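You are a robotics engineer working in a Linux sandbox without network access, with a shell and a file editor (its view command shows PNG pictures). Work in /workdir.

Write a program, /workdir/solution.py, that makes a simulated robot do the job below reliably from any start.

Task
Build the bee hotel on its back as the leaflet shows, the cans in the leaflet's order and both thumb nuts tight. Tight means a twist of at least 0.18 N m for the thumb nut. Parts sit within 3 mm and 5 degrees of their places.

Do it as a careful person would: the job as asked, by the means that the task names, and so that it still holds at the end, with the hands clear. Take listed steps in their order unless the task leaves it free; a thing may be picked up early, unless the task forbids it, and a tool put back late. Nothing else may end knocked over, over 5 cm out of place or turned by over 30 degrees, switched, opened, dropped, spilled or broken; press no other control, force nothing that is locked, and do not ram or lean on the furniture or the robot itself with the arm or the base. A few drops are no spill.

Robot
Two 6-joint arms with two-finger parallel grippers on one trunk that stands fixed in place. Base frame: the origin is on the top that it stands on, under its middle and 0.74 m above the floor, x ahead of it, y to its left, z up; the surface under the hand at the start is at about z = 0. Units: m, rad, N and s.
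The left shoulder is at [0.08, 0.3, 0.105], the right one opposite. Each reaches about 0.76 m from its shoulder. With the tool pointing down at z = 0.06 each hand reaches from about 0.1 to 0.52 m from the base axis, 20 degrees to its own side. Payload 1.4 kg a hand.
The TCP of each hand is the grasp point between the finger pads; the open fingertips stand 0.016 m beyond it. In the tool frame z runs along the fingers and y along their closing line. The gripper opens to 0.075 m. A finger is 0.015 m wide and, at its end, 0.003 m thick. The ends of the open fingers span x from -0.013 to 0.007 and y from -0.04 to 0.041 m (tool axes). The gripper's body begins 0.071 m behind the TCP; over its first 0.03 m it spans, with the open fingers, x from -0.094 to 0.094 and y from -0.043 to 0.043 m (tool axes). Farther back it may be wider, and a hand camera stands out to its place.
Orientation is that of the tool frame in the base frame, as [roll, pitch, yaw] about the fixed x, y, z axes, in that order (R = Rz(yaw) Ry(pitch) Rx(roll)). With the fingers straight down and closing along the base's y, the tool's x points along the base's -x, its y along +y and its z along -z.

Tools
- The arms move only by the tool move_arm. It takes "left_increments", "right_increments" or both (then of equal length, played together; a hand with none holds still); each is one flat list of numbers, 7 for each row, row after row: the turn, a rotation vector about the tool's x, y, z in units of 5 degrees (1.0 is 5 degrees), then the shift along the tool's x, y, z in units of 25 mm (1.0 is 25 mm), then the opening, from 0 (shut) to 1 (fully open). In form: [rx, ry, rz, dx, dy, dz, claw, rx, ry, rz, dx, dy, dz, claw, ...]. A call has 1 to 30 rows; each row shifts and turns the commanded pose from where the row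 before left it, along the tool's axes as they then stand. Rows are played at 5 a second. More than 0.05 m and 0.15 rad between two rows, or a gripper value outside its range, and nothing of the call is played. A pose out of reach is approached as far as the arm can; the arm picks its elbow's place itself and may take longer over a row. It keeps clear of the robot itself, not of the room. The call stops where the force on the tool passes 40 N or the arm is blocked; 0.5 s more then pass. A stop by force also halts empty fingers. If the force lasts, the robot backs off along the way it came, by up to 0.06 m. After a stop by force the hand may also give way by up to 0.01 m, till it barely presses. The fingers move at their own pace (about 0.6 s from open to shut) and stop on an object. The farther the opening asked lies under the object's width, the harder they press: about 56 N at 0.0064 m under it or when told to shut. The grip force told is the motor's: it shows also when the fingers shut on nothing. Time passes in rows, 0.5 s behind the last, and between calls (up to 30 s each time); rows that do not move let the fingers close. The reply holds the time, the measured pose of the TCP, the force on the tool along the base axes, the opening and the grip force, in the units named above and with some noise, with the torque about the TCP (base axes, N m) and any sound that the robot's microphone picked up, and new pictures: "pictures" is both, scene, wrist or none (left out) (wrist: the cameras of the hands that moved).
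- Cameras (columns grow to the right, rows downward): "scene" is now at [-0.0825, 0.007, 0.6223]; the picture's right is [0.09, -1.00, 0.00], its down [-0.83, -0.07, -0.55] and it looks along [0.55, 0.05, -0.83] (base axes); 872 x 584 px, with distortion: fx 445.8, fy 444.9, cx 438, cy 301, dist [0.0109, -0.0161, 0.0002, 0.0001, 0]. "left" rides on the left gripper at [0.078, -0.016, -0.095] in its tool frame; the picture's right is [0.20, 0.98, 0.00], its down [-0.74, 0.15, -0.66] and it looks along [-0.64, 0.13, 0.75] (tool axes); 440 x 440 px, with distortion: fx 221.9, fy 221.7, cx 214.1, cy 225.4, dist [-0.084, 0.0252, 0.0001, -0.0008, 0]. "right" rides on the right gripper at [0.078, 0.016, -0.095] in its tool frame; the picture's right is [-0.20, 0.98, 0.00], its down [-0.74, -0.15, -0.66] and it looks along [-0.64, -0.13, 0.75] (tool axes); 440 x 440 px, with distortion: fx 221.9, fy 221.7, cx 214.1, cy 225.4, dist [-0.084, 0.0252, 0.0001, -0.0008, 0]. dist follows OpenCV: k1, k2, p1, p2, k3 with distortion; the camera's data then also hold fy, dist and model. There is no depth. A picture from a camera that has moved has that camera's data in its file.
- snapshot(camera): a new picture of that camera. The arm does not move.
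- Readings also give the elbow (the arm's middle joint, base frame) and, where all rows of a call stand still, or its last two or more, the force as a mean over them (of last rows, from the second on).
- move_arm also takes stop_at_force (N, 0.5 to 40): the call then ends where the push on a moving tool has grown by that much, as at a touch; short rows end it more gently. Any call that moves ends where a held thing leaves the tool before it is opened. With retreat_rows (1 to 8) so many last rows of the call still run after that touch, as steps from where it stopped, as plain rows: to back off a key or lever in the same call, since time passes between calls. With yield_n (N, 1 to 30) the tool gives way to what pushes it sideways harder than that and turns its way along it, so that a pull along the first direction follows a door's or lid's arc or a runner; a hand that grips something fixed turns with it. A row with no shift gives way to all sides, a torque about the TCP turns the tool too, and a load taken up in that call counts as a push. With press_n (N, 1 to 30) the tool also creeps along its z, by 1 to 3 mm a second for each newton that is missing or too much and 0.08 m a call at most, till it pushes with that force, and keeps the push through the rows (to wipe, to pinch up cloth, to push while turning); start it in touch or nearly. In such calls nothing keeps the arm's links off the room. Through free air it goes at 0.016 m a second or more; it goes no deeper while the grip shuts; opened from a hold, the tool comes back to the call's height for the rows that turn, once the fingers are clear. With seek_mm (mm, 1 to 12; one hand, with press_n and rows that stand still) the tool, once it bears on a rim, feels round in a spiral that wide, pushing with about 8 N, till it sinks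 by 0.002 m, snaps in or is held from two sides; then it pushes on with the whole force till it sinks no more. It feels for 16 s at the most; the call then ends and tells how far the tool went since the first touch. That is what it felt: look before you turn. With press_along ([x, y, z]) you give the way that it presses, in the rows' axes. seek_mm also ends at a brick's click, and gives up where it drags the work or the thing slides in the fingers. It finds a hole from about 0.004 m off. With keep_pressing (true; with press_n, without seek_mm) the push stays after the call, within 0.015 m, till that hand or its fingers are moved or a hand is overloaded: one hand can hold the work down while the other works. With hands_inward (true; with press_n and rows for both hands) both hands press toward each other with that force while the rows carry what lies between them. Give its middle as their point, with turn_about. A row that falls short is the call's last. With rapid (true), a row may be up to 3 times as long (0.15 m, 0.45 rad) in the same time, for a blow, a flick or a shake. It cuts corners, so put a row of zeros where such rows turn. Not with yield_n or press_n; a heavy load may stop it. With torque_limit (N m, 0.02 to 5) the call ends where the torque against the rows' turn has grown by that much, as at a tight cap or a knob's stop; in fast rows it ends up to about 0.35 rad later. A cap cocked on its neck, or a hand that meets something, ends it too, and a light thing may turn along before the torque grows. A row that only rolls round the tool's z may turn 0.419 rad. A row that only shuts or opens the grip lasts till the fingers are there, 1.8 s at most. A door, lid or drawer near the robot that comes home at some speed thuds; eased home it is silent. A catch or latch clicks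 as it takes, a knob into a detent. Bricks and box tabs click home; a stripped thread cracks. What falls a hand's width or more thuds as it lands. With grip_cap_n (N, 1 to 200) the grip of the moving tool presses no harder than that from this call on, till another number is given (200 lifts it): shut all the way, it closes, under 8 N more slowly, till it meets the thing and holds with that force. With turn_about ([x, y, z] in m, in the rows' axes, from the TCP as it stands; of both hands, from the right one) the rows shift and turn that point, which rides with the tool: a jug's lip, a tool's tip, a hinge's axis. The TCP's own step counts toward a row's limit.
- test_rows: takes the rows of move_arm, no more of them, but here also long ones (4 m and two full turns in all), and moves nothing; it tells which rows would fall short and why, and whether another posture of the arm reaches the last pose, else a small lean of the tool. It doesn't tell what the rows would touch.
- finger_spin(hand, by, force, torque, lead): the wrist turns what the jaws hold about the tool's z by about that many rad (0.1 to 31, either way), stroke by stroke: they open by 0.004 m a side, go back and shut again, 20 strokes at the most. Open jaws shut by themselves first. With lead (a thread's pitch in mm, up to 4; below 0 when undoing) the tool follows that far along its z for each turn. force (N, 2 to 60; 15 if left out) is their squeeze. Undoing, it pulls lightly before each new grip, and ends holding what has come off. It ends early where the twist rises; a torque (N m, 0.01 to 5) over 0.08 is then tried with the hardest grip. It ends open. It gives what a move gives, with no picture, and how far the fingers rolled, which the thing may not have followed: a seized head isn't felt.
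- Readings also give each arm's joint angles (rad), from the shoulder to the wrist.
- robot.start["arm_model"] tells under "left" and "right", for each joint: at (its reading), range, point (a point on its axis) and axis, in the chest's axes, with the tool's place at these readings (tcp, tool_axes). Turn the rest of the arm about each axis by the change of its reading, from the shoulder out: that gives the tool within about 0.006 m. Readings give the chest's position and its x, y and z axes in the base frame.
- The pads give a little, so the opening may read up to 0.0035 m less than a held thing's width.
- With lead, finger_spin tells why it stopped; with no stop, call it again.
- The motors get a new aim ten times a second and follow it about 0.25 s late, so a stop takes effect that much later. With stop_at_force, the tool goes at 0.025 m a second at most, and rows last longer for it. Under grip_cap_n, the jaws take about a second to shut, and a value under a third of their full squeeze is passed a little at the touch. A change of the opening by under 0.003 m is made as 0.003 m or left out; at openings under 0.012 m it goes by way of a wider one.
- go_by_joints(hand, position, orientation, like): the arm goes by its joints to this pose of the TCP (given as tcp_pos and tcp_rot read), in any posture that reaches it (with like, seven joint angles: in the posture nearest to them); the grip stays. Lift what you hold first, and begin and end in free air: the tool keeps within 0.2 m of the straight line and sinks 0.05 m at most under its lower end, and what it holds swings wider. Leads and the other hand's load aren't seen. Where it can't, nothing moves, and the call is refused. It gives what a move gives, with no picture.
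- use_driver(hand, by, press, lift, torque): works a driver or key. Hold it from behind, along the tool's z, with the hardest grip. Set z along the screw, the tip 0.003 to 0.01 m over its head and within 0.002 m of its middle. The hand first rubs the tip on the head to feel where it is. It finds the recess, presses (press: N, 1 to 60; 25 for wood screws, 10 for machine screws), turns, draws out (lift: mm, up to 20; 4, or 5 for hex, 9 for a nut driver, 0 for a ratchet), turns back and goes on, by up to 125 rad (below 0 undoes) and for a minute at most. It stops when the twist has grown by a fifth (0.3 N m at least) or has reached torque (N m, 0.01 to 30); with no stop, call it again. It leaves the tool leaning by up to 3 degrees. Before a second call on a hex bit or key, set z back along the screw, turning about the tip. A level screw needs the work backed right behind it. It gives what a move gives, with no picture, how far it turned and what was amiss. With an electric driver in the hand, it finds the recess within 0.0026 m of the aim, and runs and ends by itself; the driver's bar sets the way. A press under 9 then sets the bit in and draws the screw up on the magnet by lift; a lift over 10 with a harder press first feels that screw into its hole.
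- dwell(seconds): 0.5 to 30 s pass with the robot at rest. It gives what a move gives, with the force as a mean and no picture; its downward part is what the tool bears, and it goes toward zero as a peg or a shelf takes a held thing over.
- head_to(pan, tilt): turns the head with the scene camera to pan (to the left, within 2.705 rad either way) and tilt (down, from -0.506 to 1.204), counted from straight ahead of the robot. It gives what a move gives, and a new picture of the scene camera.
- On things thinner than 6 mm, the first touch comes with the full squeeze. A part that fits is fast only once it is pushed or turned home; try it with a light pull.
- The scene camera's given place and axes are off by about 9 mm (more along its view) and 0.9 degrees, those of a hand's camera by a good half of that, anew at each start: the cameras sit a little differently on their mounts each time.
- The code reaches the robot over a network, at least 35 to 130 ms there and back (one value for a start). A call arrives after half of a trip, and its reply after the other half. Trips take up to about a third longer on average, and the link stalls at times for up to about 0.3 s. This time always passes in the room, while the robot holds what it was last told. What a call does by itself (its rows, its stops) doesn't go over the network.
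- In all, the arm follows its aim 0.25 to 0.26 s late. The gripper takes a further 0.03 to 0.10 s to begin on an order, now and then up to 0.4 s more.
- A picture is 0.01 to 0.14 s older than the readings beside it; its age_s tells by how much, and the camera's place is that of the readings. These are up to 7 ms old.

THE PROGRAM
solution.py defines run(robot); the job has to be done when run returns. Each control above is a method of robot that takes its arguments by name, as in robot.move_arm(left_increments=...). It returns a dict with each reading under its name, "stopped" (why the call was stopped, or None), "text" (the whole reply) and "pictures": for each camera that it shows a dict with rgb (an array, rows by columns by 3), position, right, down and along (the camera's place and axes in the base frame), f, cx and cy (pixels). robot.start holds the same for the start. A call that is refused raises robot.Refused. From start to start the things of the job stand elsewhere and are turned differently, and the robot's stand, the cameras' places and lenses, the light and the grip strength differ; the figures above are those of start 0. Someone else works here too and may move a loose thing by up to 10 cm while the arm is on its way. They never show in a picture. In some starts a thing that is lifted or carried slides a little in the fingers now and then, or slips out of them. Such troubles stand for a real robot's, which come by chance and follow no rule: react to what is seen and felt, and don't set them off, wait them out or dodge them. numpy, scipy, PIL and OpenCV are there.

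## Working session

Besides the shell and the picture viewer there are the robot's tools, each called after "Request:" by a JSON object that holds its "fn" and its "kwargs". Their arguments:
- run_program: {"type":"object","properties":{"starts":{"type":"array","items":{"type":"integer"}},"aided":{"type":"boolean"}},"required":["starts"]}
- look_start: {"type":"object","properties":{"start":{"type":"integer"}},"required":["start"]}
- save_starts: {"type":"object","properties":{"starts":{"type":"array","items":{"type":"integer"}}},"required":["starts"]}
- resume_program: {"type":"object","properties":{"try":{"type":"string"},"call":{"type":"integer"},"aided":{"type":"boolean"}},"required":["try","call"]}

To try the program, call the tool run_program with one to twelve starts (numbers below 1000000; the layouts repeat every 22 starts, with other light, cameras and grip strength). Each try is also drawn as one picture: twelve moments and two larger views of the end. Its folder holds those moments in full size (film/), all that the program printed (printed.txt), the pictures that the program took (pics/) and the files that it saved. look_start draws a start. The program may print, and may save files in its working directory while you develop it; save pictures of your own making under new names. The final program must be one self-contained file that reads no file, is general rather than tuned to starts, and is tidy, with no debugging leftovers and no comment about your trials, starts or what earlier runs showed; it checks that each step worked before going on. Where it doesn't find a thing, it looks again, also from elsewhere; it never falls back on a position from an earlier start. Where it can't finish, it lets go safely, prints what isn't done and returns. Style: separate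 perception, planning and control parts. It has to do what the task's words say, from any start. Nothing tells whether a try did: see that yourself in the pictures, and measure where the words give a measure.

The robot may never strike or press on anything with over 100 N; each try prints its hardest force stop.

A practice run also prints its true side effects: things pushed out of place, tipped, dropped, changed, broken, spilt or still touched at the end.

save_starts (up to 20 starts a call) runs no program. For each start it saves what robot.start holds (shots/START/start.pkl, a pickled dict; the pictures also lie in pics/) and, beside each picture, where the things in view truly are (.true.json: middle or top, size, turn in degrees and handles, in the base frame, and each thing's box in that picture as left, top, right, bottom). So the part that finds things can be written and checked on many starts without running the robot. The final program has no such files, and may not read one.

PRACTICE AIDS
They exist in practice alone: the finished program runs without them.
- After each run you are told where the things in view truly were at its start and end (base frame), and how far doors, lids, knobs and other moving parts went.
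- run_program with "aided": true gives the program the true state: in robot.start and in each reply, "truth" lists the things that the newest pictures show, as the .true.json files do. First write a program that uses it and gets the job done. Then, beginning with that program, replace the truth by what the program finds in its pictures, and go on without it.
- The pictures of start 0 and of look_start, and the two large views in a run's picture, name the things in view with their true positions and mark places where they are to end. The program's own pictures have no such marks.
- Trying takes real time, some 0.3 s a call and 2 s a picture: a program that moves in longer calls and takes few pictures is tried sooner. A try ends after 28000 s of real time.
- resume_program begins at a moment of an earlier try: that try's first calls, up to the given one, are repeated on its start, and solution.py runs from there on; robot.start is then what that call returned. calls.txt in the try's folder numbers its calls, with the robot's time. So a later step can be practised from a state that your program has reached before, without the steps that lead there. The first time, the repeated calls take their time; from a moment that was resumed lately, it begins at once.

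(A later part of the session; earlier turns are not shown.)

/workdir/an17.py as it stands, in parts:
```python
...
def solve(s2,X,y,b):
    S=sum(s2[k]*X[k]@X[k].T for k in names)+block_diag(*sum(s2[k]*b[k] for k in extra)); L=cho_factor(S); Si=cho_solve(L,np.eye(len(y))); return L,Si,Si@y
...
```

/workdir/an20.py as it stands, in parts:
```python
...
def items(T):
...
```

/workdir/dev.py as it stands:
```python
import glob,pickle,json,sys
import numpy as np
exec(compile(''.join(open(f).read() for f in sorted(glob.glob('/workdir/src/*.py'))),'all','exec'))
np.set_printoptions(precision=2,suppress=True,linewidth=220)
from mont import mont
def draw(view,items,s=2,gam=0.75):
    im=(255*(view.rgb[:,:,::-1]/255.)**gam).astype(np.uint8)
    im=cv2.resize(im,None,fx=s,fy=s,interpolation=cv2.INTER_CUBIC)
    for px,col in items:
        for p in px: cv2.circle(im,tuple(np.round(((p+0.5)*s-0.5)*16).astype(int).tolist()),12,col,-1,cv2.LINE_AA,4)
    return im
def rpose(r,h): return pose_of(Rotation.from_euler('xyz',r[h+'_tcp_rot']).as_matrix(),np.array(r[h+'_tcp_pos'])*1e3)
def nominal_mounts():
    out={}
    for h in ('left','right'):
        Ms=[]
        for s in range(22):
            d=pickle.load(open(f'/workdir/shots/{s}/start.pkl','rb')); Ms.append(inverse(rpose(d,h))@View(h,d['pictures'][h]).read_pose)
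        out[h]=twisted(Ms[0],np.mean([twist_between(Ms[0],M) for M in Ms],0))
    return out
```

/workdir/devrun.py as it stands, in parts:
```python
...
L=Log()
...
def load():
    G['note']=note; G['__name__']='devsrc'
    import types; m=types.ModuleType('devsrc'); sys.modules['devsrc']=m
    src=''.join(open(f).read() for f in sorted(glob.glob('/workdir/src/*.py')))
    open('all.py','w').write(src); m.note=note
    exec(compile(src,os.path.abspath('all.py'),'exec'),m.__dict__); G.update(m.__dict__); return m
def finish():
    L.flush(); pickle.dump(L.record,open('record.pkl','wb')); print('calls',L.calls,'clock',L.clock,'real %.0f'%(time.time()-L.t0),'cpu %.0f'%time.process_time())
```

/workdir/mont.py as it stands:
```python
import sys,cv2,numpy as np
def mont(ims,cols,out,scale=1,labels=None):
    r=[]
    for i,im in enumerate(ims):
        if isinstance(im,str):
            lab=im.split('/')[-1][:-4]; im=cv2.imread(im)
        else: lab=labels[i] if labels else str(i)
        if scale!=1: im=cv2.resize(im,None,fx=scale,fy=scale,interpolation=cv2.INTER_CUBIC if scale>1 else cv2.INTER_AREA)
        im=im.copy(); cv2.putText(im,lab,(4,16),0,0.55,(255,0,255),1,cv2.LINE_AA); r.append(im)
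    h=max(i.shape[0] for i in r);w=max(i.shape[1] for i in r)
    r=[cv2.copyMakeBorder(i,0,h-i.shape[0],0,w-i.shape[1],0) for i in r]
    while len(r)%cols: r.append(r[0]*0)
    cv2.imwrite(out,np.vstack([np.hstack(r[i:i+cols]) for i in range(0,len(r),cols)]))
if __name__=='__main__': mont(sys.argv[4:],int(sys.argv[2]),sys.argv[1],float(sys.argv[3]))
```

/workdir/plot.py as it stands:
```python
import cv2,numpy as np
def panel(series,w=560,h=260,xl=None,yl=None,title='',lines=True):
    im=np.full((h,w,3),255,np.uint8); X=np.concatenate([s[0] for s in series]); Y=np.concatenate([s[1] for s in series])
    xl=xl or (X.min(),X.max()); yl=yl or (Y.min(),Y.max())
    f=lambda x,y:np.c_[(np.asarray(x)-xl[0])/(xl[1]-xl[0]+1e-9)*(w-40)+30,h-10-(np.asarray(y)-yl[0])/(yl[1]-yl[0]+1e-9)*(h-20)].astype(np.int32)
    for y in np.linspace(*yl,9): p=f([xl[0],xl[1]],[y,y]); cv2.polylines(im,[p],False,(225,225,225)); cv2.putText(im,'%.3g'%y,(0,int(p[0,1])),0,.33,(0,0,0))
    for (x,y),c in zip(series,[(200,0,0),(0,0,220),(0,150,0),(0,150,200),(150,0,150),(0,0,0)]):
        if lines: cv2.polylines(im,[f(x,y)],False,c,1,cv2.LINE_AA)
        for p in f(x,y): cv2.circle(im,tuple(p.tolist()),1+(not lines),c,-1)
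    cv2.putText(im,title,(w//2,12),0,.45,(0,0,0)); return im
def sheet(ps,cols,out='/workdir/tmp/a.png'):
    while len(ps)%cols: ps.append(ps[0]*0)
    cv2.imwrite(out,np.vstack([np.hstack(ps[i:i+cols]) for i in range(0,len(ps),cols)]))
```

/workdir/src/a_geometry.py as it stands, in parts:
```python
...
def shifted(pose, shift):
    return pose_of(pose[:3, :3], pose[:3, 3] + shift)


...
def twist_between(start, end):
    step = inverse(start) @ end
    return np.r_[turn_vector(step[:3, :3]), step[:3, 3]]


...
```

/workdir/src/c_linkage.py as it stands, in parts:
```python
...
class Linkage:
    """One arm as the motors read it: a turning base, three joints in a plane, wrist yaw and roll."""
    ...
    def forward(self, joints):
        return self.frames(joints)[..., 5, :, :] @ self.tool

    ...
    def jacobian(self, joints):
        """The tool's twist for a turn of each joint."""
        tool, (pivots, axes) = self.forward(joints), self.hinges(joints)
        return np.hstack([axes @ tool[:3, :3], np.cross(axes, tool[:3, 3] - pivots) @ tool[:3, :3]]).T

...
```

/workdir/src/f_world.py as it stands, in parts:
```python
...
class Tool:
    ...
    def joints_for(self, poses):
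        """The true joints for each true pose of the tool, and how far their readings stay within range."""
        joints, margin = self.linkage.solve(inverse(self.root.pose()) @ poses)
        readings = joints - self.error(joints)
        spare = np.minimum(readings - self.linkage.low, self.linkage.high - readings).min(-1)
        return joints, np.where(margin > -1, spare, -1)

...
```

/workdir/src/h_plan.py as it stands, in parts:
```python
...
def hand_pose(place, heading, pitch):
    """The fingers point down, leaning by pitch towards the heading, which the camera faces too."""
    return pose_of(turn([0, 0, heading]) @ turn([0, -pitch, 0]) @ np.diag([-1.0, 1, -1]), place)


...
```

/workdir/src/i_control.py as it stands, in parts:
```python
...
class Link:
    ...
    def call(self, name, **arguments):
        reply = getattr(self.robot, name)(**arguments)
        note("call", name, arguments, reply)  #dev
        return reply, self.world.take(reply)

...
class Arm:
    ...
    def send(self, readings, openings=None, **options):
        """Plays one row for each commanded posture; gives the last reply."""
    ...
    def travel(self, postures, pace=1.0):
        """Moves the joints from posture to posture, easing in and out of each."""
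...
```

Request:
{"fn": "run_program", "kwargs": {"starts": [0]}}

```text
start 0: the program ran to its end; ended at 205 s after 230 calls; force stops 0; side effects: none; picture: runs/007_start0/film.png
truly, at the start (base frame, m): bee hotel frame middle [0.332, 0.076, 0.039], turned -87.0 degrees; divider board middle [0.389, 0.34, 0.031], turned -90.0 degrees; divider board middle [0.441, 0.341, 0.031], turned -90.0 degrees; cane block middle [0.31, 0.295, 0.031], turned -90.0 degrees; bamboo cane middle [0.191, -0.091, 0.042], turned -89.0 degrees; bamboo cane middle [0.233, -0.09, 0.042], turned -89.0 degrees; bamboo cane middle [0.192, -0.135, 0.042], turned -89.0 degrees; bamboo cane middle [0.234, -0.134, 0.042], turned -89.0 degrees; bamboo cane middle [0.193, -0.179, 0.042], turned -89.0 degrees; bamboo cane middle [0.235, -0.178, 0.042], turned -89.0 degrees; bamboo cane middle [0.194, -0.223, 0.042], turned -89.0 degrees; bamboo cane middle [0.236, -0.222, 0.042], turned -89.0 degrees; nesting can middle [0.069, 0.152, 0.036], turned -130.0 degrees; nesting can middle [0.213, 0.244, 0.036], turned -119.0 degrees; nesting can middle [0.14, 0.389, 0.036], turned -132.0 degrees; drilled log middle [0.19, -0.369, 0.027], turned -117.0 degrees
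truly, at the end (base frame, m): bee hotel frame middle [0.332, 0.076, 0.039], turned -87.0 degrees; divider board middle [0.389, 0.34, 0.031], turned -90.0 degrees; divider board middle [0.441, 0.341, 0.031], turned -90.0 degrees; cane block middle [0.31, 0.295, 0.031], turned -90.0 degrees; bamboo cane middle [0.191, -0.091, 0.042], turned -89.0 degrees; bamboo cane middle [0.233, -0.09, 0.042], turned -89.0 degrees; bamboo cane middle [0.192, -0.135, 0.042], turned -89.0 degrees; bamboo cane middle [0.234, -0.134, 0.042], turned -89.0 degrees; bamboo cane middle [0.193, -0.179, 0.042], turned -89.0 degrees; bamboo cane middle [0.235, -0.178, 0.042], turned -89.0 degrees; bamboo cane middle [0.194, -0.223, 0.042], turned -89.0 degrees; bamboo cane middle [0.236, -0.222, 0.042], turned -89.0 degrees; nesting can middle [0.069, 0.152, 0.036], turned -130.0 degrees; nesting can middle [0.213, 0.244, 0.036], turned -119.0 degrees; drilled log middle [0.19, -0.369, 0.027], turned -117.0 degrees; drilled cork middle [0.244, -0.28, 0.023], turned 86.0 degrees
calls 230 clock 205.4 real 112 cpu 1
```

```bash
cd /workdir; python3 - <<'E'
import pickle,numpy as np
from plot import *
o=pickle.load(open('runs/007_start0/id.pkl','rb')); C=np.array([x[0] for x in o]); Q=np.array([x[1] for x in o]); n=129; t=np.arange(n)
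sheet([panel([(t,C[:n,j]),(t,Q[:n,j])],w=700,yl=(-2,2),title=str(j)) for j in range(6)],2)
E
```

```text
(no output)
```

View /workdir/tmp/a.png

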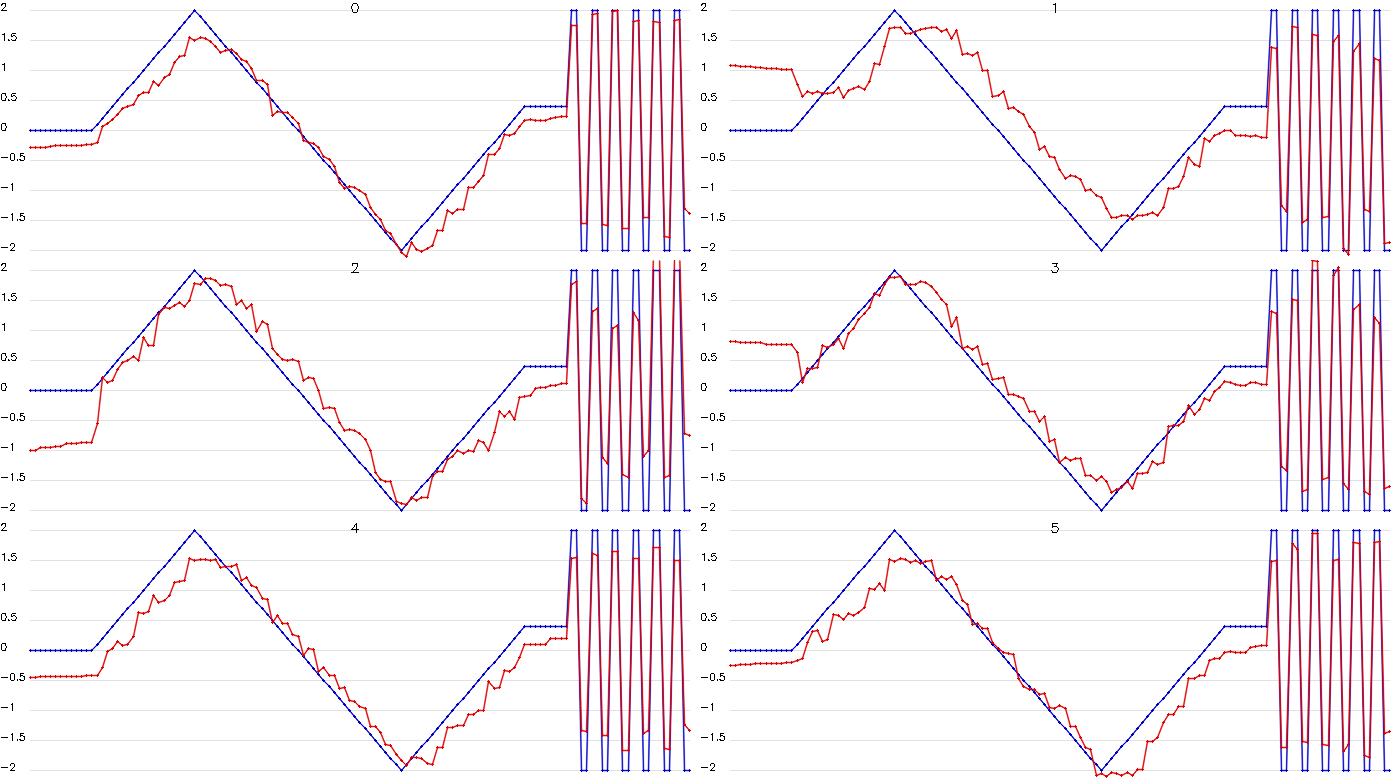

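```bash
cd /workdir; cat > solution.py <<'E'
import sys; sys.path.insert(0,'/workdir')
import devrun, traceback, pickle
from devrun import note,L,ps,np
def run(robot):
    m=devrun.load(); out=[]
    try:
        job=m.Job(robot); w=job.world; arm=job.arms['left']; tool=arm.tool
        q=tool.joints_for(m.hand_pose((370,200,150),-.3,.35))[0]; arm.travel([q]); c=tool.linkage.solve(arm.command)[0]
        x=np.zeros(6)
        def st(d,n=1):
            nonlocal x
            r=arm.send([c+np.radians(x+d*(i+1)/n) for i in range(n)]); x=x+d; out.append((x,np.degrees(tool.reading-c),r['clock']))
        st(np.ones(6)*1.0)
        for d,n,k in ((.003,1,15),(.01,1,15),(.03,1,15),(.1,10,15),(.1,30,8),(.1,1,15)):
            for i in range(k): st(np.ones(6)*d,n)
        for i in range(15): st(np.array([.1,0,0,0,0,0]))
        for i in range(15): st(np.array([0,0,0,0,0,.1]))
        for i in range(15): st(np.array([0,0,0,.1,0,0]))
    except Exception: traceback.print_exc()
    pickle.dump(out,open('id.pkl','wb'))
    devrun.finish()
E
```

```text
(no output)
```

Request:
{"fn": "run_program", "kwargs": {"starts": [0]}}

```text
start 0: the program ran to its end; ended at 174 s after 130 calls; force stops 0; side effects: none; picture: runs/008_start0/film.png
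truly, at the start (base frame, m): bee hotel frame middle [0.332, 0.076, 0.039], turned -87.0 degrees; divider board middle [0.389, 0.34, 0.031], turned -90.0 degrees; divider board middle [0.441, 0.341, 0.031], turned -90.0 degrees; cane block middle [0.31, 0.295, 0.031], turned -90.0 degrees; bamboo cane middle [0.191, -0.091, 0.042], turned -89.0 degrees; bamboo cane middle [0.233, -0.09, 0.042], turned -89.0 degrees; bamboo cane middle [0.192, -0.135, 0.042], turned -89.0 degrees; bamboo cane middle [0.234, -0.134, 0.042], turned -89.0 degrees; bamboo cane middle [0.193, -0.179, 0.042], turned -89.0 degrees; bamboo cane middle [0.235, -0.178, 0.042], turned -89.0 degrees; bamboo cane middle [0.194, -0.223, 0.042], turned -89.0 degrees; bamboo cane middle [0.236, -0.222, 0.042], turned -89.0 degrees; nesting can middle [0.069, 0.152, 0.036], turned -130.0 degrees; nesting can middle [0.213, 0.244, 0.036], turned -119.0 degrees; nesting can middle [0.14, 0.389, 0.036], turned -132.0 degrees; drilled log middle [0.19, -0.369, 0.027], turned -117.0 degrees
truly, at the end (base frame, m): bee hotel frame middle [0.332, 0.076, 0.039], turned -87.0 degrees; divider board middle [0.389, 0.34, 0.031], turned -90.0 degrees; divider board middle [0.441, 0.341, 0.031], turned -90.0 degrees; cane block middle [0.31, 0.295, 0.031], turned -90.0 degrees; bamboo cane middle [0.191, -0.091, 0.042], turned -89.0 degrees; bamboo cane middle [0.233, -0.09, 0.042], turned -89.0 degrees; bamboo cane middle [0.192, -0.135, 0.042], turned -89.0 degrees; bamboo cane middle [0.234, -0.134, 0.042], turned -89.0 degrees; bamboo cane middle [0.193, -0.179, 0.042], turned -89.0 degrees; bamboo cane middle [0.235, -0.178, 0.042], turned -89.0 degrees; bamboo cane middle [0.194, -0.223, 0.042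], turned -89.0 degrees; bamboo cane middle [0.236, -0.222, 0.042], turned -89.0 degrees; nesting can middle [0.069, 0.152, 0.036], turned -130.0 degrees; nesting can middle [0.213, 0.244, 0.036], turned -119.0 degrees; drilled log middle [0.19, -0.369, 0.027], turned -117.0 degrees; drilled cork middle [0.244, -0.28, 0.023], turned 86.0 degrees
calls 130 clock 174.4 real 92 cpu 1
```

```bash
cd /workdir; python3 - <<'E'
import pickle,numpy as np
from plot import *
o=pickle.load(open('runs/008_start0/id.pkl','rb')); C=np.array([x[0] for x in o]); Q=np.array([x[1] for x in o]); n=len(C); t=np.arange(n)
mk=np.zeros(n); mk[np.cumsum([0,15,15,15,15,8,15,15,15])]=.3
sheet([panel([(t,Q[:n,j]-C[:n,j]),(t,mk-1)],w=700,yl=(-1,1),title=str(j)) for j in range(6)],2)
E
```

```text
(no output)
```

View /workdir/tmp/a.png

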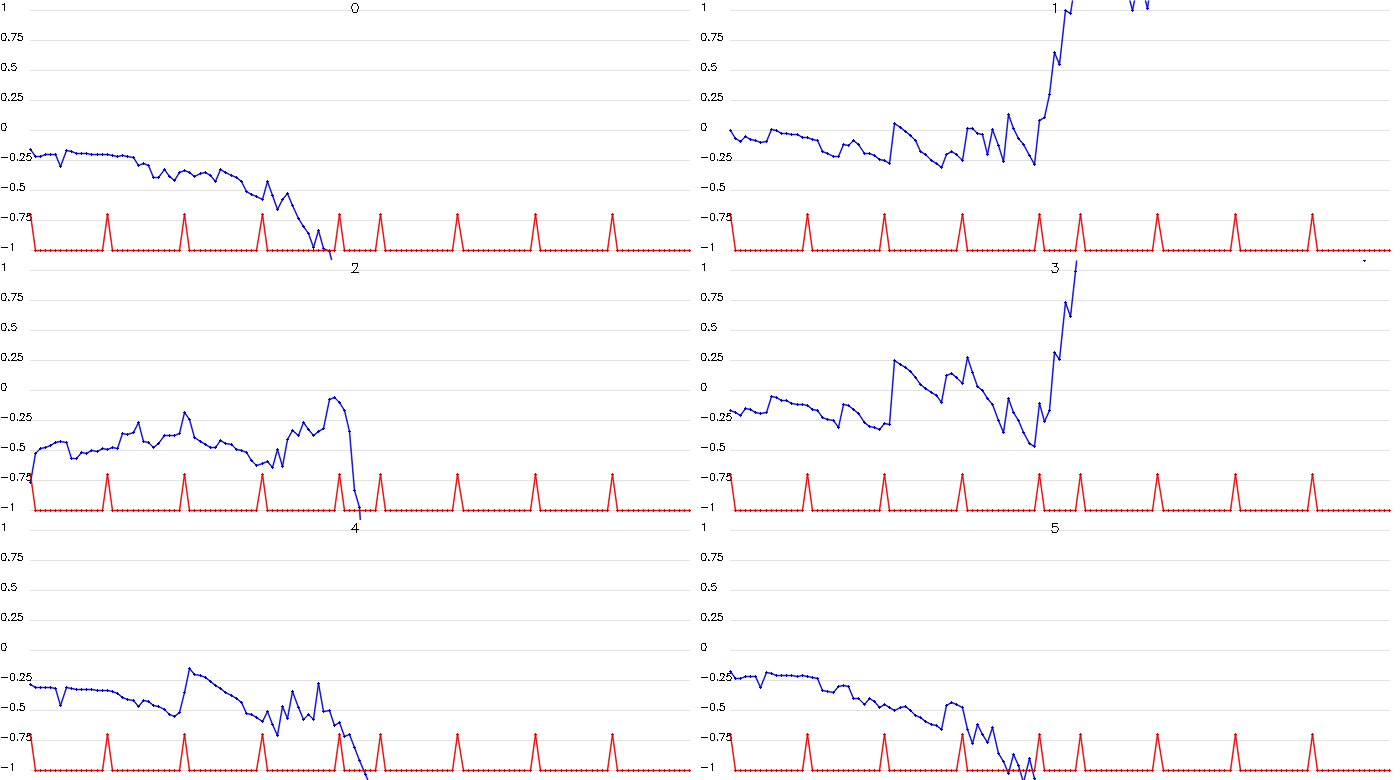

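```bash
cd /workdir; python3 - <<'E'
from dev import *
R=pickle.load(open('runs/008_start0/record.pkl','rb'))
R=R[1:]; b=np.cumsum([0,15,15,15,15,8,15,15,15,15])
for a,c in zip(b,b[1:]):
    rows=np.vstack([np.reshape(r[1]['left_increments'],(-1,7)) for r in R[a+1:c+1]])
    t=twist_between(rpose(R[a][2],'left'),rpose(R[c][2],'left'))
    print(np.round(rows[0,:6],5).tolist(),'cmd',rows[:,:6].sum(0)*[5,5,5,25,25,25],'got',t/[DEG,DEG,DEG,1,1,1])
o=pickle.load(open('runs/008_start0/id.pkl','rb')); C=np.array([x[0] for x in o]); Q=np.array([x[1] for x in o])
print(np.diff(Q,axis=0)[0:45].T)
print(np.diff(Q,axis=0)[83:].T)
print(np.diff([r[2]['clock'] for r in R]))
E
```

```text
[-0.00047, 0.00178, 0.0, 0.00126, -0.0004, 0.00094] cmd [-0.04  0.13  0.    0.47 -0.15  0.35] got [ 0.    0.4   0.    2.09 -0.01  0.99]
[-0.00156, 0.00592, 2e-05, 0.00421, -0.00134, 0.00314] cmd [-0.12  0.44  0.    1.58 -0.5   1.17] got [-0.14  0.4   0.11  2.32  0.37  1.35]
[-0.00479, 0.01774, 0.00013, 0.0126, -0.00398, 0.00937] cmd [-0.37  1.33  0.02  4.71 -1.48  3.5 ] got [-0.18  1.26 -0.21  3.93 -0.82  1.8 ]
[-0.00168, 0.00588, 0.0001, 0.00416, -0.0013, 0.00309] cmd [-1.38  4.37  0.15 15.39 -4.66 11.38] got [-1.48  5.1   0.18 18.16 -0.45 14.4 ]
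[-0.00066, 0.00192, 0.0001, 0.00135, -0.0004, 0.00099] cmd [-0.83  2.29  0.14  8.02 -2.32  5.89] got [-0.24  2.64  0.05  1.23 -0.52  2.59]
[-0.02156, 0.05697, 0.00395, 0.03981, -0.01121, 0.02903] cmd [-1.72  4.22  0.36 14.71 -4.   10.67] got [-1.34  3.25  0.46 11.39 -3.88  7.15]
[0.00158, -0.00175, 0.01986, 0.00125, -0.01974, -0.00184] cmd [ 0.12 -0.13  1.49  0.47 -7.4  -0.69] got [-0.16  0.47  0.77  1.87 -6.69  0.5 ]
[-0.0, -0.0, -0.02, -0.0, -0.00307, 0.0] cmd [-0.   -0.   -1.5  -0.   -1.15  0.  ] got [-0.01  0.45 -0.77  0.71 -1.44  1.15]
[-0.00256, 0.01974, 0.00191, 0.01659, 0.00244, -0.00305] cmd [-0.19  1.48  0.14  6.22  0.92 -1.14] got [-0.13  1.04 -0.16  4.51 -0.13 -0.75]
[[-0.06  0.01  0.02  0.01  0.   -0.1   0.14 -0.   -0.02  0.01  0.    0.    0.    0.01  0.    0.    0.    0.02  0.    0.01 -0.06  0.02  0.   -0.09  0.01  0.08 -0.05 -0.02  0.07  0.03  0.01 -0.    0.06  0.04  0.   -0.02
   0.13  0.    0.01  0.02  0.   -0.05 -0.    0.02  0.01]
 [-0.06 -0.02  0.04 -0.02 -0.   -0.02  0.01  0.11 -0.01 -0.02  0.   -0.    0.   -0.02  0.   -0.    0.   -0.09  0.   -0.02  0.01  0.11  0.    0.05 -0.02 -0.07  0.01 -0.01 -0.03 -0.    0.01  0.36  0.   -0.01  0.   -0.01
  -0.06  0.   -0.02  0.01 -0.    0.14  0.05  0.01 -0.02]
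 [ 0.25  0.05  0.01  0.02  0.02  0.02 -0.01 -0.13  0.01  0.05  0.    0.02  0.    0.02  0.    0.02  0.    0.14  0.    0.02  0.09 -0.14  0.   -0.03  0.05  0.08  0.01  0.01  0.03  0.18 -0.03 -0.12 -0.    0.01  0.    0.03
   0.09  0.    0.02 -0.01  0.02  0.01 -0.04 -0.01  0.05]
 [-0.02 -0.02  0.06 -0.   -0.02 -0.    0.    0.14 -0.   -0.02  0.   -0.02  0.   -0.    0.   -0.02  0.   -0.05  0.   -0.   -0.05  0.2   0.   -0.02 -0.02 -0.07 -0.02 -0.   -0.    0.06  0.03  0.56  0.    0.    0.   -0.02
  -0.03  0.   -0.    0.   -0.02  0.25  0.05  0.   -0.02]
 [-0.02  0.    0.    0.    0.   -0.14  0.16 -0.   -0.01  0.    0.    0.    0.    0.    0.    0.    0.   -0.03  0.    0.   -0.04  0.06  0.   -0.03  0.   -0.01 -0.04 -0.01  0.04  0.18  0.23 -0.02  0.02  0.01  0.   -0.
   0.    0.    0.    0.    0.   -0.06  0.01  0.    0.  ]
 [-0.05  0.01  0.02  0.01  0.   -0.09  0.13 -0.   -0.02  0.01  0.    0.    0.    0.01  0.    0.    0.   -0.09  0.    0.01  0.06  0.02  0.   -0.09  0.01 -0.03  0.06 -0.02 -0.04  0.03  0.01  0.    0.06  0.04  0.   -0.02
   0.02  0.    0.01  0.02  0.    0.23  0.06  0.02  0.01]]
[[ 0.    0.23  0.16  0.    0.01  0.21  0.29  0.    0.    0.25  0.   -0.02  0.    0.09  0.15  0.13 -0.    0.    0.    0.    0.09  0.01  0.    0.    0.01  0.02 -0.01  0.03 -0.12 -0.02  0.02  0.    0.01  0.    0.08  0.06
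  -0.02  0.05 -0.05 -0.02  0.01 -0.02  0.    0.   -0.04]
 [ 0.   -0.    0.02  0.   -0.01  0.01  0.21  0.    0.    0.02  0.   -0.03  0.    0.01 -0.02  0.08 -0.    0.    0.    0.   -0.03  0.03  0.    0.   -0.02  0.01  0.26  0.    0.01 -0.01  0.01  0.   -0.02  0.   -0.    0.04
  -0.01 -0.01  0.01 -0.01 -0.05 -0.01  0.    0.04  0.  ]
 [ 0.02  0.02 -0.08  0.02  0.05 -0.01 -0.02  0.    0.   -0.05  0.    0.03  0.   -0.01  0.07 -0.06  0.    0.    0.    0.    0.02 -0.01  0.    0.    0.02  0.01 -0.03 -0.   -0.01  0.01 -0.01  0.    0.02  0.    0.01  0.
   0.01  0.03 -0.01 -0.01  0.03  0.01  0.   -0.03 -0.  ]
 [-0.02 -0.01  0.18 -0.02 -0.04  0.02  0.23  0.    0.    0.03  0.   -0.01  0.    0.   -0.05  0.1  -0.01  0.    0.    0.   -0.07 -0.02  0.    0.   -0.   -0.02  0.21 -0.    0.   -0.    0.    0.   -0.    0.    0.01  0.37
  -0.   -0.03  0.01  0.02  0.32 -0.    0.    0.34 -0.  ]
 [ 0.    0.02  0.    0.   -0.1   0.02  0.31  0.    0.   -0.06  0.   -0.06  0.    0.11  0.   -0.   -0.07  0.    0.    0.    0.1   0.    0.    0.    0.    0.    0.05 -0.06 -0.05 -0.    0.    0.    0.    0.    0.01  0.08
  -0.   -0.    0.   -0.   -0.02 -0.    0.   -0.02 -0.  ]
 [ 0.    0.23  0.11  0.    0.12  0.21  0.    0.    0.    0.02  0.   -0.07  0.   -0.03  0.04  0.07 -0.12  0.    0.    0.    0.49  0.01  0.    0.    0.01  0.02  0.39  0.03  0.05 -0.02  0.02  0.    0.01  0.    0.08  0.06
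  -0.02 -0.06  0.06 -0.02  0.07 -0.02  0.    0.18 -0.04]]
[0.8 0.7 0.8 0.7 0.8 0.8 0.7 0.8 0.8 0.7 0.8 0.7 0.8 0.8 0.7 0.8 0.7 0.8 0.8 0.7 0.9 0.7 0.8 0.8 0.7 0.8 0.7 0.8 0.8 0.7 0.8 0.8 0.7 0.8 0.7 0.8 0.8 0.7 0.8 0.7 0.8 0.8 0.7 0.8 0.8 2.6 2.5 2.6 2.6 2.5 2.6 2.5 2.6 2.6
 2.5 2.6 2.5 2.6 2.5 2.6 6.6 6.6 6.5 6.6 6.5 6.6 6.6 6.6 0.7 0.8 0.7 0.9 0.8 0.7 0.8 0.7 0.8 0.7 0.8 0.8 0.7 0.8 0.8 0.7 0.8 0.8 0.8 0.7 0.8 0.8 0.7 0.8 0.7 0.8 0.7 0.8 0.8 0.7 0.8 0.7 0.8 0.8 0.7 0.8 0.7 0.8 0.8 0.7
 0.8 0.8 0.7 0.8 0.8 0.7 0.8 0.7 0.8 0.7 0.8 0.7 0.8 0.8 0.7 0.8 0.8 0.7 0.8 0.7]
```

```bash
cd /workdir; python3 - <<'E'
from dev import *
from plot import *
o=pickle.load(open('runs/007_start0/id.pkl','rb')); C=np.array([x[0] for x in o]); Q=np.array([x[1] for x in o])
R=pickle.load(open('runs/007_start0/record.pkl','rb')); d=pickle.load(open('shots/0/start.pkl','rb')); L=Linkage(d,'left'); q0=L.solve(rpose(R[-1][2],'left'))[0]; J=L.jacobian(q0)
n=129; ps=[]; E=[]
for j in range(6):
    best=min((np.std(Q[n:,j]-np.clip(Q[n-1:-1,j],C[n:,j]+b-f,C[n:,j]+b+f)),f,b) for f in np.arange(0,1,.02) for b in np.arange(-.6,.6,.02))
    s,f,b=best; print(j,np.round(best,2)); E.append(Q[n:,j]-np.clip(Q[n-1:-1,j],C[n:,j]+b-f,C[n:,j]+b+f))
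    ps.append(panel([(C[n:,j]-Q[n-1:-1,j],Q[n:,j]-Q[n-1:-1,j])],w=460,h=330,xl=(-2,2),yl=(-2,2),title=str(j),lines=False))
E=np.array(E).T; print(np.corrcoef(E.T)); X=E*DEG@J.T/[DEG,DEG,DEG,1,1,1]; print('cart',X.std(0)); print([round(np.corrcoef(E[1:,j],E[:-1,j])[0,1],2) for j in range(6)]); print(np.corrcoef(X.T))
print(np.diff(Q[105:129:2],axis=0)); 
sheet(ps,3)
E
```

```text
0 [ 0.14  0.26 -0.12]
1 [ 0.14  0.64 -0.06]
2 [0.19 0.56 0.32]
3 [ 0.16  0.34 -0.1 ]
4 [ 0.14  0.34 -0.12]
5 [ 0.14  0.28 -0.2 ]
[[ 1.    0.01 -0.06  0.15  0.41  0.62]
 [ 0.01  1.   -0.38  0.32 -0.02 -0.03]
 [-0.06 -0.38  1.   -0.66  0.09  0.1 ]
 [ 0.15  0.32 -0.66  1.    0.03  0.  ]
 [ 0.41 -0.02  0.09  0.03  1.    0.53]
 [ 0.62 -0.03  0.1   0.    0.53  1.  ]]
cart [0.13 0.19 0.12 0.75 0.8  0.82]
[np.float64(0.28), np.float64(0.19), np.float64(0.3), np.float64(0.14), np.float64(-0.1), np.float64(0.13)]
[[ 1.   -0.08  0.33 -0.14 -0.36 -0.08]
 [-0.08  1.    0.    0.75 -0.04  0.62]
 [ 0.33  0.    1.   -0.07 -0.46 -0.13]
 [-0.14  0.75 -0.07  1.   -0.    0.52]
 [-0.36 -0.04 -0.46 -0.    1.    0.08]
 [-0.08  0.62 -0.13  0.52  0.08  1.  ]]
[[-3.3  -2.64 -3.57 -2.58 -2.88 -3.1 ]
 [ 3.49  3.    3.12  2.79  2.96  3.4 ]
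 [-3.51 -3.27 -2.43 -3.21 -3.03 -3.31]
 [ 3.56  3.13  2.16  3.86  3.07  3.47]
 [-3.61 -3.05 -2.44 -3.65 -3.32 -3.52]
 [ 3.44  2.93  2.7   3.39  3.2   3.08]
 [-3.27 -3.45 -2.39 -3.46 -2.91 -3.19]
 [ 3.28  3.28  3.41  2.91  3.09  3.47]
 [-3.59 -2.63 -3.76 -3.03 -3.35 -3.55]
 [ 3.61  2.52  3.65  2.89  3.14  3.56]
 [-3.14 -3.09 -2.92 -2.85 -2.74 -3.19]]
```

View /workdir/tmp/a.png

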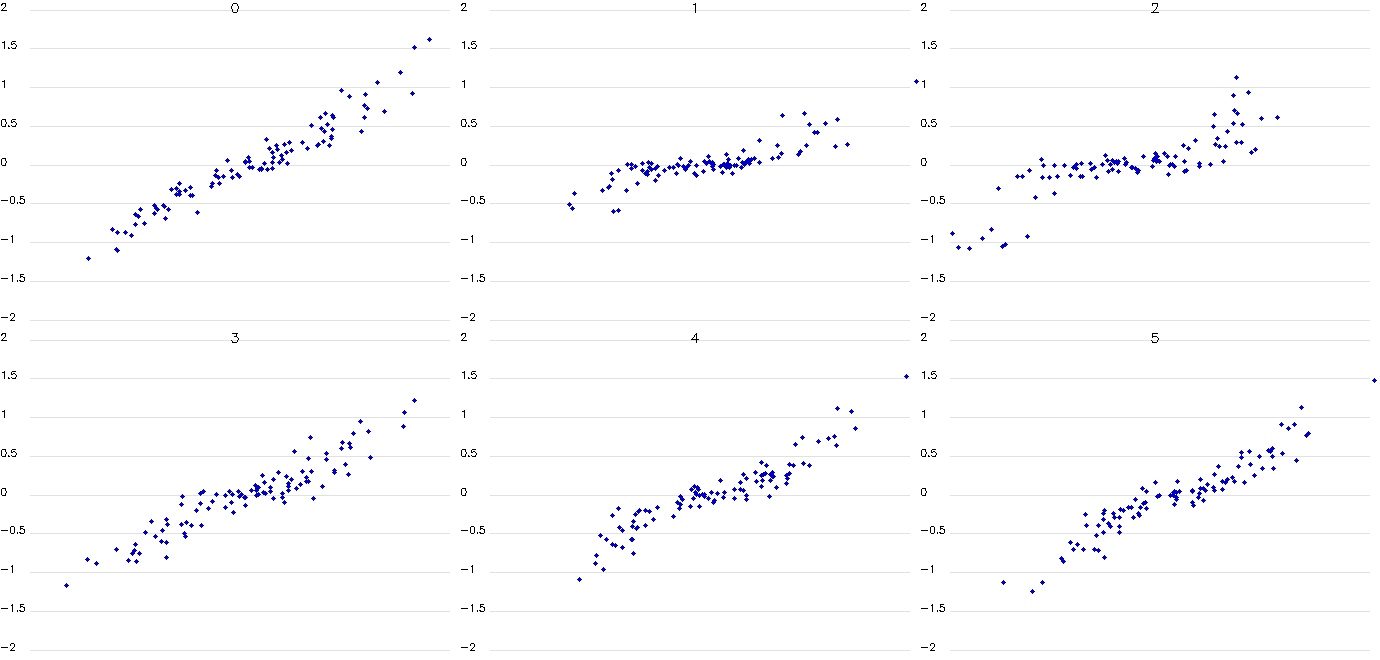

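```bash
cd /workdir; cat > solution.py <<'E'
import sys; sys.path.insert(0,'/workdir')
import devrun, traceback, pickle
from devrun import note,L,ps,np
def run(robot):
    m=devrun.load(); out={}
    try:
        job=m.Job(robot); w=job.world; arm=job.arms['left']; tool=arm.tool; call=job.link.call
        q=tool.joints_for(m.hand_pose((370,200,150),-.3,.35))[0]; arm.travel([q])
        B=arm.command.copy(); A=m.shifted(B,(4,4,16)); d=m.twist_between(A,B)[3:]/25
        def rec(k): out.setdefault(k,[]).append(np.r_[m.twist_between(B,tool.linkage.forward(tool.reading))/np.r_[[m.DEG]*3,1,1,1],L.clock])
        def mv(s,n,**o): return call('move_arm',left_increments=[0,0,0,*(s*d/n).tolist(),1]*n,**o)
        def gj(P): return call('go_by_joints',hand='left',position=(P[:3,3]/1000).tolist(),orientation=m.Rotation.from_matrix(P[:3,:3]).as_euler('xyz').tolist())
        for k in range(10): mv(-1,1); mv(1,1); rec('one')
        for k in range(10): mv(-1,1); mv(1,8); rec('eight')
        for k in range(10): mv(-1,1); mv(1,2,stop_at_force=30); rec('stop')
        for k in range(10): mv(-1,1); gj(B); rec('joints')
        for k in range(10): mv(-1,1); mv(1,2,yield_n=25); rec('yield')
    except Exception: traceback.print_exc()
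    for k,v in out.items(): v=np.array(v); print(k,v[:,:6].mean(0),v[:,:6].std(0),np.diff(v[:,6]).mean())
    pickle.dump(out,open('id.pkl','wb'))
    devrun.finish()
E
```

```text
(no output)
```

Request:
{"fn": "run_program", "kwargs": {"starts": [0]}}

```text
start 0: the program ran to its end; ended at 101 s after 101 calls; force stops 0; side effects: none; picture: runs/009_start0/film.png
truly, at the start (base frame, m): bee hotel frame middle [0.332, 0.076, 0.039], turned -87.0 degrees; divider board middle [0.389, 0.34, 0.031], turned -90.0 degrees; divider board middle [0.441, 0.341, 0.031], turned -90.0 degrees; cane block middle [0.31, 0.295, 0.031], turned -90.0 degrees; bamboo cane middle [0.191, -0.091, 0.042], turned -89.0 degrees; bamboo cane middle [0.233, -0.09, 0.042], turned -89.0 degrees; bamboo cane middle [0.192, -0.135, 0.042], turned -89.0 degrees; bamboo cane middle [0.234, -0.134, 0.042], turned -89.0 degrees; bamboo cane middle [0.193, -0.179, 0.042], turned -89.0 degrees; bamboo cane middle [0.235, -0.178, 0.042], turned -89.0 degrees; bamboo cane middle [0.194, -0.223, 0.042], turned -89.0 degrees; bamboo cane middle [0.236, -0.222, 0.042], turned -89.0 degrees; nesting can middle [0.069, 0.152, 0.036], turned -130.0 degrees; nesting can middle [0.213, 0.244, 0.036], turned -119.0 degrees; nesting can middle [0.14, 0.389, 0.036], turned -132.0 degrees; drilled log middle [0.19, -0.369, 0.027], turned -117.0 degrees
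truly, at the end (base frame, m): bee hotel frame middle [0.332, 0.076, 0.039], turned -87.0 degrees; divider board middle [0.389, 0.34, 0.031], turned -90.0 degrees; divider board middle [0.441, 0.341, 0.031], turned -90.0 degrees; cane block middle [0.31, 0.295, 0.031], turned -90.0 degrees; bamboo cane middle [0.191, -0.091, 0.042], turned -89.0 degrees; bamboo cane middle [0.233, -0.09, 0.042], turned -89.0 degrees; bamboo cane middle [0.192, -0.135, 0.042], turned -89.0 degrees; bamboo cane middle [0.234, -0.134, 0.042], turned -89.0 degrees; bamboo cane middle [0.193, -0.179, 0.042], turned -89.0 degrees; bamboo cane middle [0.235, -0.178, 0.042], turned -89.0 degrees; bamboo cane middle [0.194, -0.223, 0.042], turned -89.0 degrees; bamboo cane middle [0.236, -0.222, 0.042], turned -89.0 degrees; nesting can middle [0.069, 0.152, 0.036], turned -130.0 degrees; nesting can middle [0.213, 0.244, 0.036], turned -119.0 degrees; drilled log middle [0.19, -0.369, 0.027], turned -117.0 degrees; drilled cork middle [0.244, -0.28, 0.023], turned 86.0 degrees
one [ 0.23  0.63  0.14 -0.43  0.93  0.69] [0.03 0.18 0.05 0.83 0.41 0.93] 1.5333333333333334
eight [ 0.19  0.54  0.2  -0.42  2.55  1.63] [0.07 0.09 0.06 0.56 1.02 0.95] 2.9555555555555557
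stop [0.15 0.62 0.19 0.   4.36 3.82] [0.05 0.15 0.08 0.88 0.71 0.87] 2.0
joints [ 0.28  0.55  0.09 -0.31  0.95  1.05] [0.02 0.05 0.05 0.33 0.27 0.32] 1.6111111111111112
yield [0.12 0.61 0.06 2.42 4.25 0.98] [0.1  0.13 0.04 2.29 2.34 0.87] 1.7555555555555553
calls 101 clock 101.0 real 60 cpu 1
```

```bash
cd /workdir; python3 - <<'E'
from dev import *
o=pickle.load(open('runs/009_start0/id.pkl','rb'))
for k,v in o.items(): print(k); print(np.array(v)[:,:6].T)
R=pickle.load(open('runs/009_start0/record.pkl','rb')); print(R[62][0],{k:v for k,v in R[62][2].items() if 'right' not in k})
E
cat > solution.py <<'E'
import sys; sys.path.insert(0,'/workdir')
import devrun, traceback, pickle
from devrun import note,L,ps,np
def run(robot):
    m=devrun.load(); out=[]
    try:
        job=m.Job(robot); w=job.world; arm=job.arms['left']; tool=arm.tool; call=job.link.call
        q=tool.joints_for(m.hand_pose((370,200,150),-.3,.35))[0]; arm.travel([q]); c=tool.linkage.solve(arm.command)[0]
        def st(x,n=1):
            j=c+np.radians(x); P=tool.linkage.forward(j)
            r=call('go_by_joints',hand='left',position=(P[:3,3]/1000).tolist(),orientation=m.Rotation.from_matrix(P[:3,:3]).as_euler('xyz').tolist(),like=np.insert(j,2,0).tolist())[0]
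            out.append((x+np.zeros(6),np.degrees(tool.reading-c),r['clock']))
        for k in range(4): st(0.)
        for x in np.r_[np.arange(0,1.5,.1),np.arange(1.5,-1.5,-.1),np.arange(-1.5,0.5,.1)]: st(x)
        for x in [2,-2]*5: st(x,2)
        rng=np.random.default_rng(0)
        for k in range(80): st(rng.uniform(-1,1,6),2)
    except Exception: traceback.print_exc()
    pickle.dump(out,open('id.pkl','wb'))
    devrun.finish()
E
```

```text
one
[[ 0.21  0.25  0.21  0.27  0.19  0.25  0.21  0.19  0.23  0.31]
 [ 0.61  0.89  0.61  0.55  0.43  0.32  0.55  0.84  0.72  0.84]
 [ 0.09  0.19  0.09  0.09  0.19  0.19  0.09  0.19  0.14  0.19]
 [-0.79  0.72 -0.39 -1.04 -1.65 -1.67 -0.64  0.37  0.27  0.54]
 [ 0.86  1.33  0.94  0.58  0.6   0.79  1.43  1.55  1.01  0.16]
 [ 1.26  1.88  0.15 -0.99 -0.55  1.06  2.06  1.04  0.66  0.35]]
eight
[[ 0.31  0.14  0.27  0.25  0.14  0.25  0.14  0.19  0.12  0.12]
 [ 0.61  0.72  0.43  0.61  0.61  0.49  0.55  0.43  0.49  0.43]
 [ 0.35  0.19  0.25  0.19  0.19  0.19  0.19  0.19  0.14  0.14]
 [-0.68  0.22 -1.41  0.46  0.01 -0.36 -0.2  -0.81 -0.29 -1.12]
 [ 1.41  2.21  0.38  2.15  3.88  2.26  3.4   3.17  3.37  3.26]
 [-0.16  1.85  0.    1.97  1.28  1.74  2.96  2.12  2.46  2.12]]
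stop
[[ 0.14  0.14  0.1   0.18  0.1   0.25  0.19  0.1   0.14  0.14]
 [ 0.43  0.49  0.61  0.43  0.83  0.72  0.84  0.61  0.49  0.78]
 [ 0.19  0.19  0.09  0.3   0.09  0.19  0.35  0.09  0.19  0.19]
 [-0.65 -0.42 -0.2  -1.63  0.7  -0.15  1.23  0.61 -0.73  1.25]
 [ 4.82  4.46  4.6   5.27  4.83  2.89  3.32  4.92  3.92  4.52]
 [ 2.27  4.42  3.38  2.84  4.11  3.26  5.09  4.68  3.47  4.66]]
joints
[[ 0.31  0.27  0.23  0.33  0.27  0.27  0.27  0.27  0.27  0.29]
 [ 0.61  0.61  0.61  0.49  0.49  0.55  0.55  0.61  0.49  0.49]
 [ 0.19  0.08 -0.02  0.09  0.09  0.09  0.09  0.08  0.09  0.14]
 [-0.6   0.05  0.01 -0.56 -0.34 -0.2  -0.93  0.18 -0.54 -0.14]
 [ 0.49  1.41  1.23  1.09  0.71  1.19  0.74  0.79  0.93  0.94]
 [ 1.19  1.8   0.97  1.07  1.1   1.04  0.68  1.22  0.64  0.81]]
yield
[[ 0.27  0.13  0.21  0.21  0.21  0.1   0.06 -0.02 -0.06  0.1 ]
 [ 0.43  0.32  0.61  0.61  0.61  0.72  0.72  0.72  0.72  0.61]
 [ 0.09  0.03  0.09  0.09  0.09  0.09 -0.02  0.09 -0.02  0.09]
 [-0.83 -1.25 -0.05  1.59  2.5   3.77  4.19  4.41  4.83  5.03]
 [ 0.81  1.59  2.84  2.36  2.82  4.55  6.92  7.02  7.    6.62]
 [-0.32 -0.06  0.24  0.27  1.11  1.17  1.96  1.56  1.51  2.4 ]]
go_by_joints {'stopped': None, 'clock': 69.0, 'left_tcp_pos': [0.3743, 0.1988, 0.1485], 'left_tcp_rot': [-3.135, 0.344, 2.834], 'left_contact_force': [2.0, -0.3, 0.7], 'left_torque': [0.03, 0.01, -0.01], 'left_gripper_width': 0.075, 'left_gripper_force': 0.0, 'left_joint angles': [0.307, 0.072, 0.0, 1.655, 1.07, 1.566, 0.002], 'left_elbow': [0.0971, 0.2878, 0.368], 'chest position': [0.0001, -0.0001, 0.1051], 'chest axes': [[1.0, 0.0, 0.0], [0.0, 1.0, 0.0], [0.0, 0.0, 1.0]], 'head pan, tilt': [0.089, 0.983]}
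```

Request:
{"fn": "run_program", "kwargs": {"starts": [0]}}

```text
start 0: the program ran to its end; ended at 126 s after 160 calls; force stops 0; side effects: none; picture: runs/010_start0/film.png
truly, at the start (base frame, m): bee hotel frame middle [0.332, 0.076, 0.039], turned -87.0 degrees; divider board middle [0.389, 0.34, 0.031], turned -90.0 degrees; divider board middle [0.441, 0.341, 0.031], turned -90.0 degrees; cane block middle [0.31, 0.295, 0.031], turned -90.0 degrees; bamboo cane middle [0.191, -0.091, 0.042], turned -89.0 degrees; bamboo cane middle [0.233, -0.09, 0.042], turned -89.0 degrees; bamboo cane middle [0.192, -0.135, 0.042], turned -89.0 degrees; bamboo cane middle [0.234, -0.134, 0.042], turned -89.0 degrees; bamboo cane middle [0.193, -0.179, 0.042], turned -89.0 degrees; bamboo cane middle [0.235, -0.178, 0.042], turned -89.0 degrees; bamboo cane middle [0.194, -0.223, 0.042], turned -89.0 degrees; bamboo cane middle [0.236, -0.222, 0.042], turned -89.0 degrees; nesting can middle [0.069, 0.152, 0.036], turned -130.0 degrees; nesting can middle [0.213, 0.244, 0.036], turned -119.0 degrees; nesting can middle [0.14, 0.389, 0.036], turned -132.0 degrees; drilled log middle [0.19, -0.369, 0.027], turned -117.0 degrees
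truly, at the end (base frame, m): bee hotel frame middle [0.332, 0.076, 0.039], turned -87.0 degrees; divider board middle [0.389, 0.34, 0.031], turned -90.0 degrees; divider board middle [0.441, 0.341, 0.031], turned -90.0 degrees; cane block middle [0.31, 0.295, 0.031], turned -90.0 degrees; bamboo cane middle [0.191, -0.091, 0.042], turned -89.0 degrees; bamboo cane middle [0.233, -0.09, 0.042], turned -89.0 degrees; bamboo cane middle [0.192, -0.135, 0.042], turned -89.0 degrees; bamboo cane middle [0.234, -0.134, 0.042], turned -89.0 degrees; bamboo cane middle [0.193, -0.179, 0.042], turned -89.0 degrees; bamboo cane middle [0.235, -0.178, 0.042], turned -89.0 degrees; bamboo cane middle [0.194, -0.223, 0.042], turned -89.0 degrees; bamboo cane middle [0.236, -0.222, 0.042], turned -89.0 degrees; nesting can middle [0.069, 0.152, 0.036], turned -130.0 degrees; nesting can middle [0.213, 0.244, 0.036], turned -119.0 degrees; drilled log middle [0.19, -0.369, 0.027], turned -117.0 degrees; drilled cork middle [0.244, -0.28, 0.023], turned 86.0 degrees
calls 160 clock 125.6 real 79 cpu 1
```

```bash
cd /workdir; python3 - <<'E'
from dev import *
from plot import *
o=pickle.load(open('runs/010_start0/id.pkl','rb')); C=np.array([x[0] for x in o]); Q=np.array([x[1] for x in o]); print(np.diff([x[2] for x in o])[::6])
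n=79; ps=[]; t=np.arange(n)
for j in range(6):
    best=min((np.std(Q[n:,j]-np.clip(Q[n-1:-1,j],C[n:,j]+b-f,C[n:,j]+b+f)),f,b) for f in np.arange(0,1,.02) for b in np.arange(-.6,.6,.02)); print(j,np.round(best,2))
    ps.append(panel([(t,C[:n,j]),(t,Q[:n,j])],w=350,h=250,yl=(-2,2),title=str(j)))
    ps.append(panel([(C[n:,j]-Q[n-1:-1,j],Q[n:,j]-Q[n-1:-1,j])],w=350,h=250,xl=(-2,2),yl=(-2,2),title=str(j),lines=False))
sheet(ps,4)
E
```

```text
[0.8 0.7 0.8 0.8 0.7 0.8 0.8 0.7 0.8 0.7 0.8 0.7 0.8 0.8 0.7 0.8 0.8 0.8 0.8 0.8 0.8 0.7 0.8 0.8 0.8 0.8 0.7]
0 [ 0.09  0.28 -0.08]
1 [0.1  0.64 0.08]
2 [0.13 0.54 0.08]
3 [ 0.15  0.38 -0.02]
4 [ 0.13  0.3  -0.06]
5 [ 0.11  0.3  -0.06]
```

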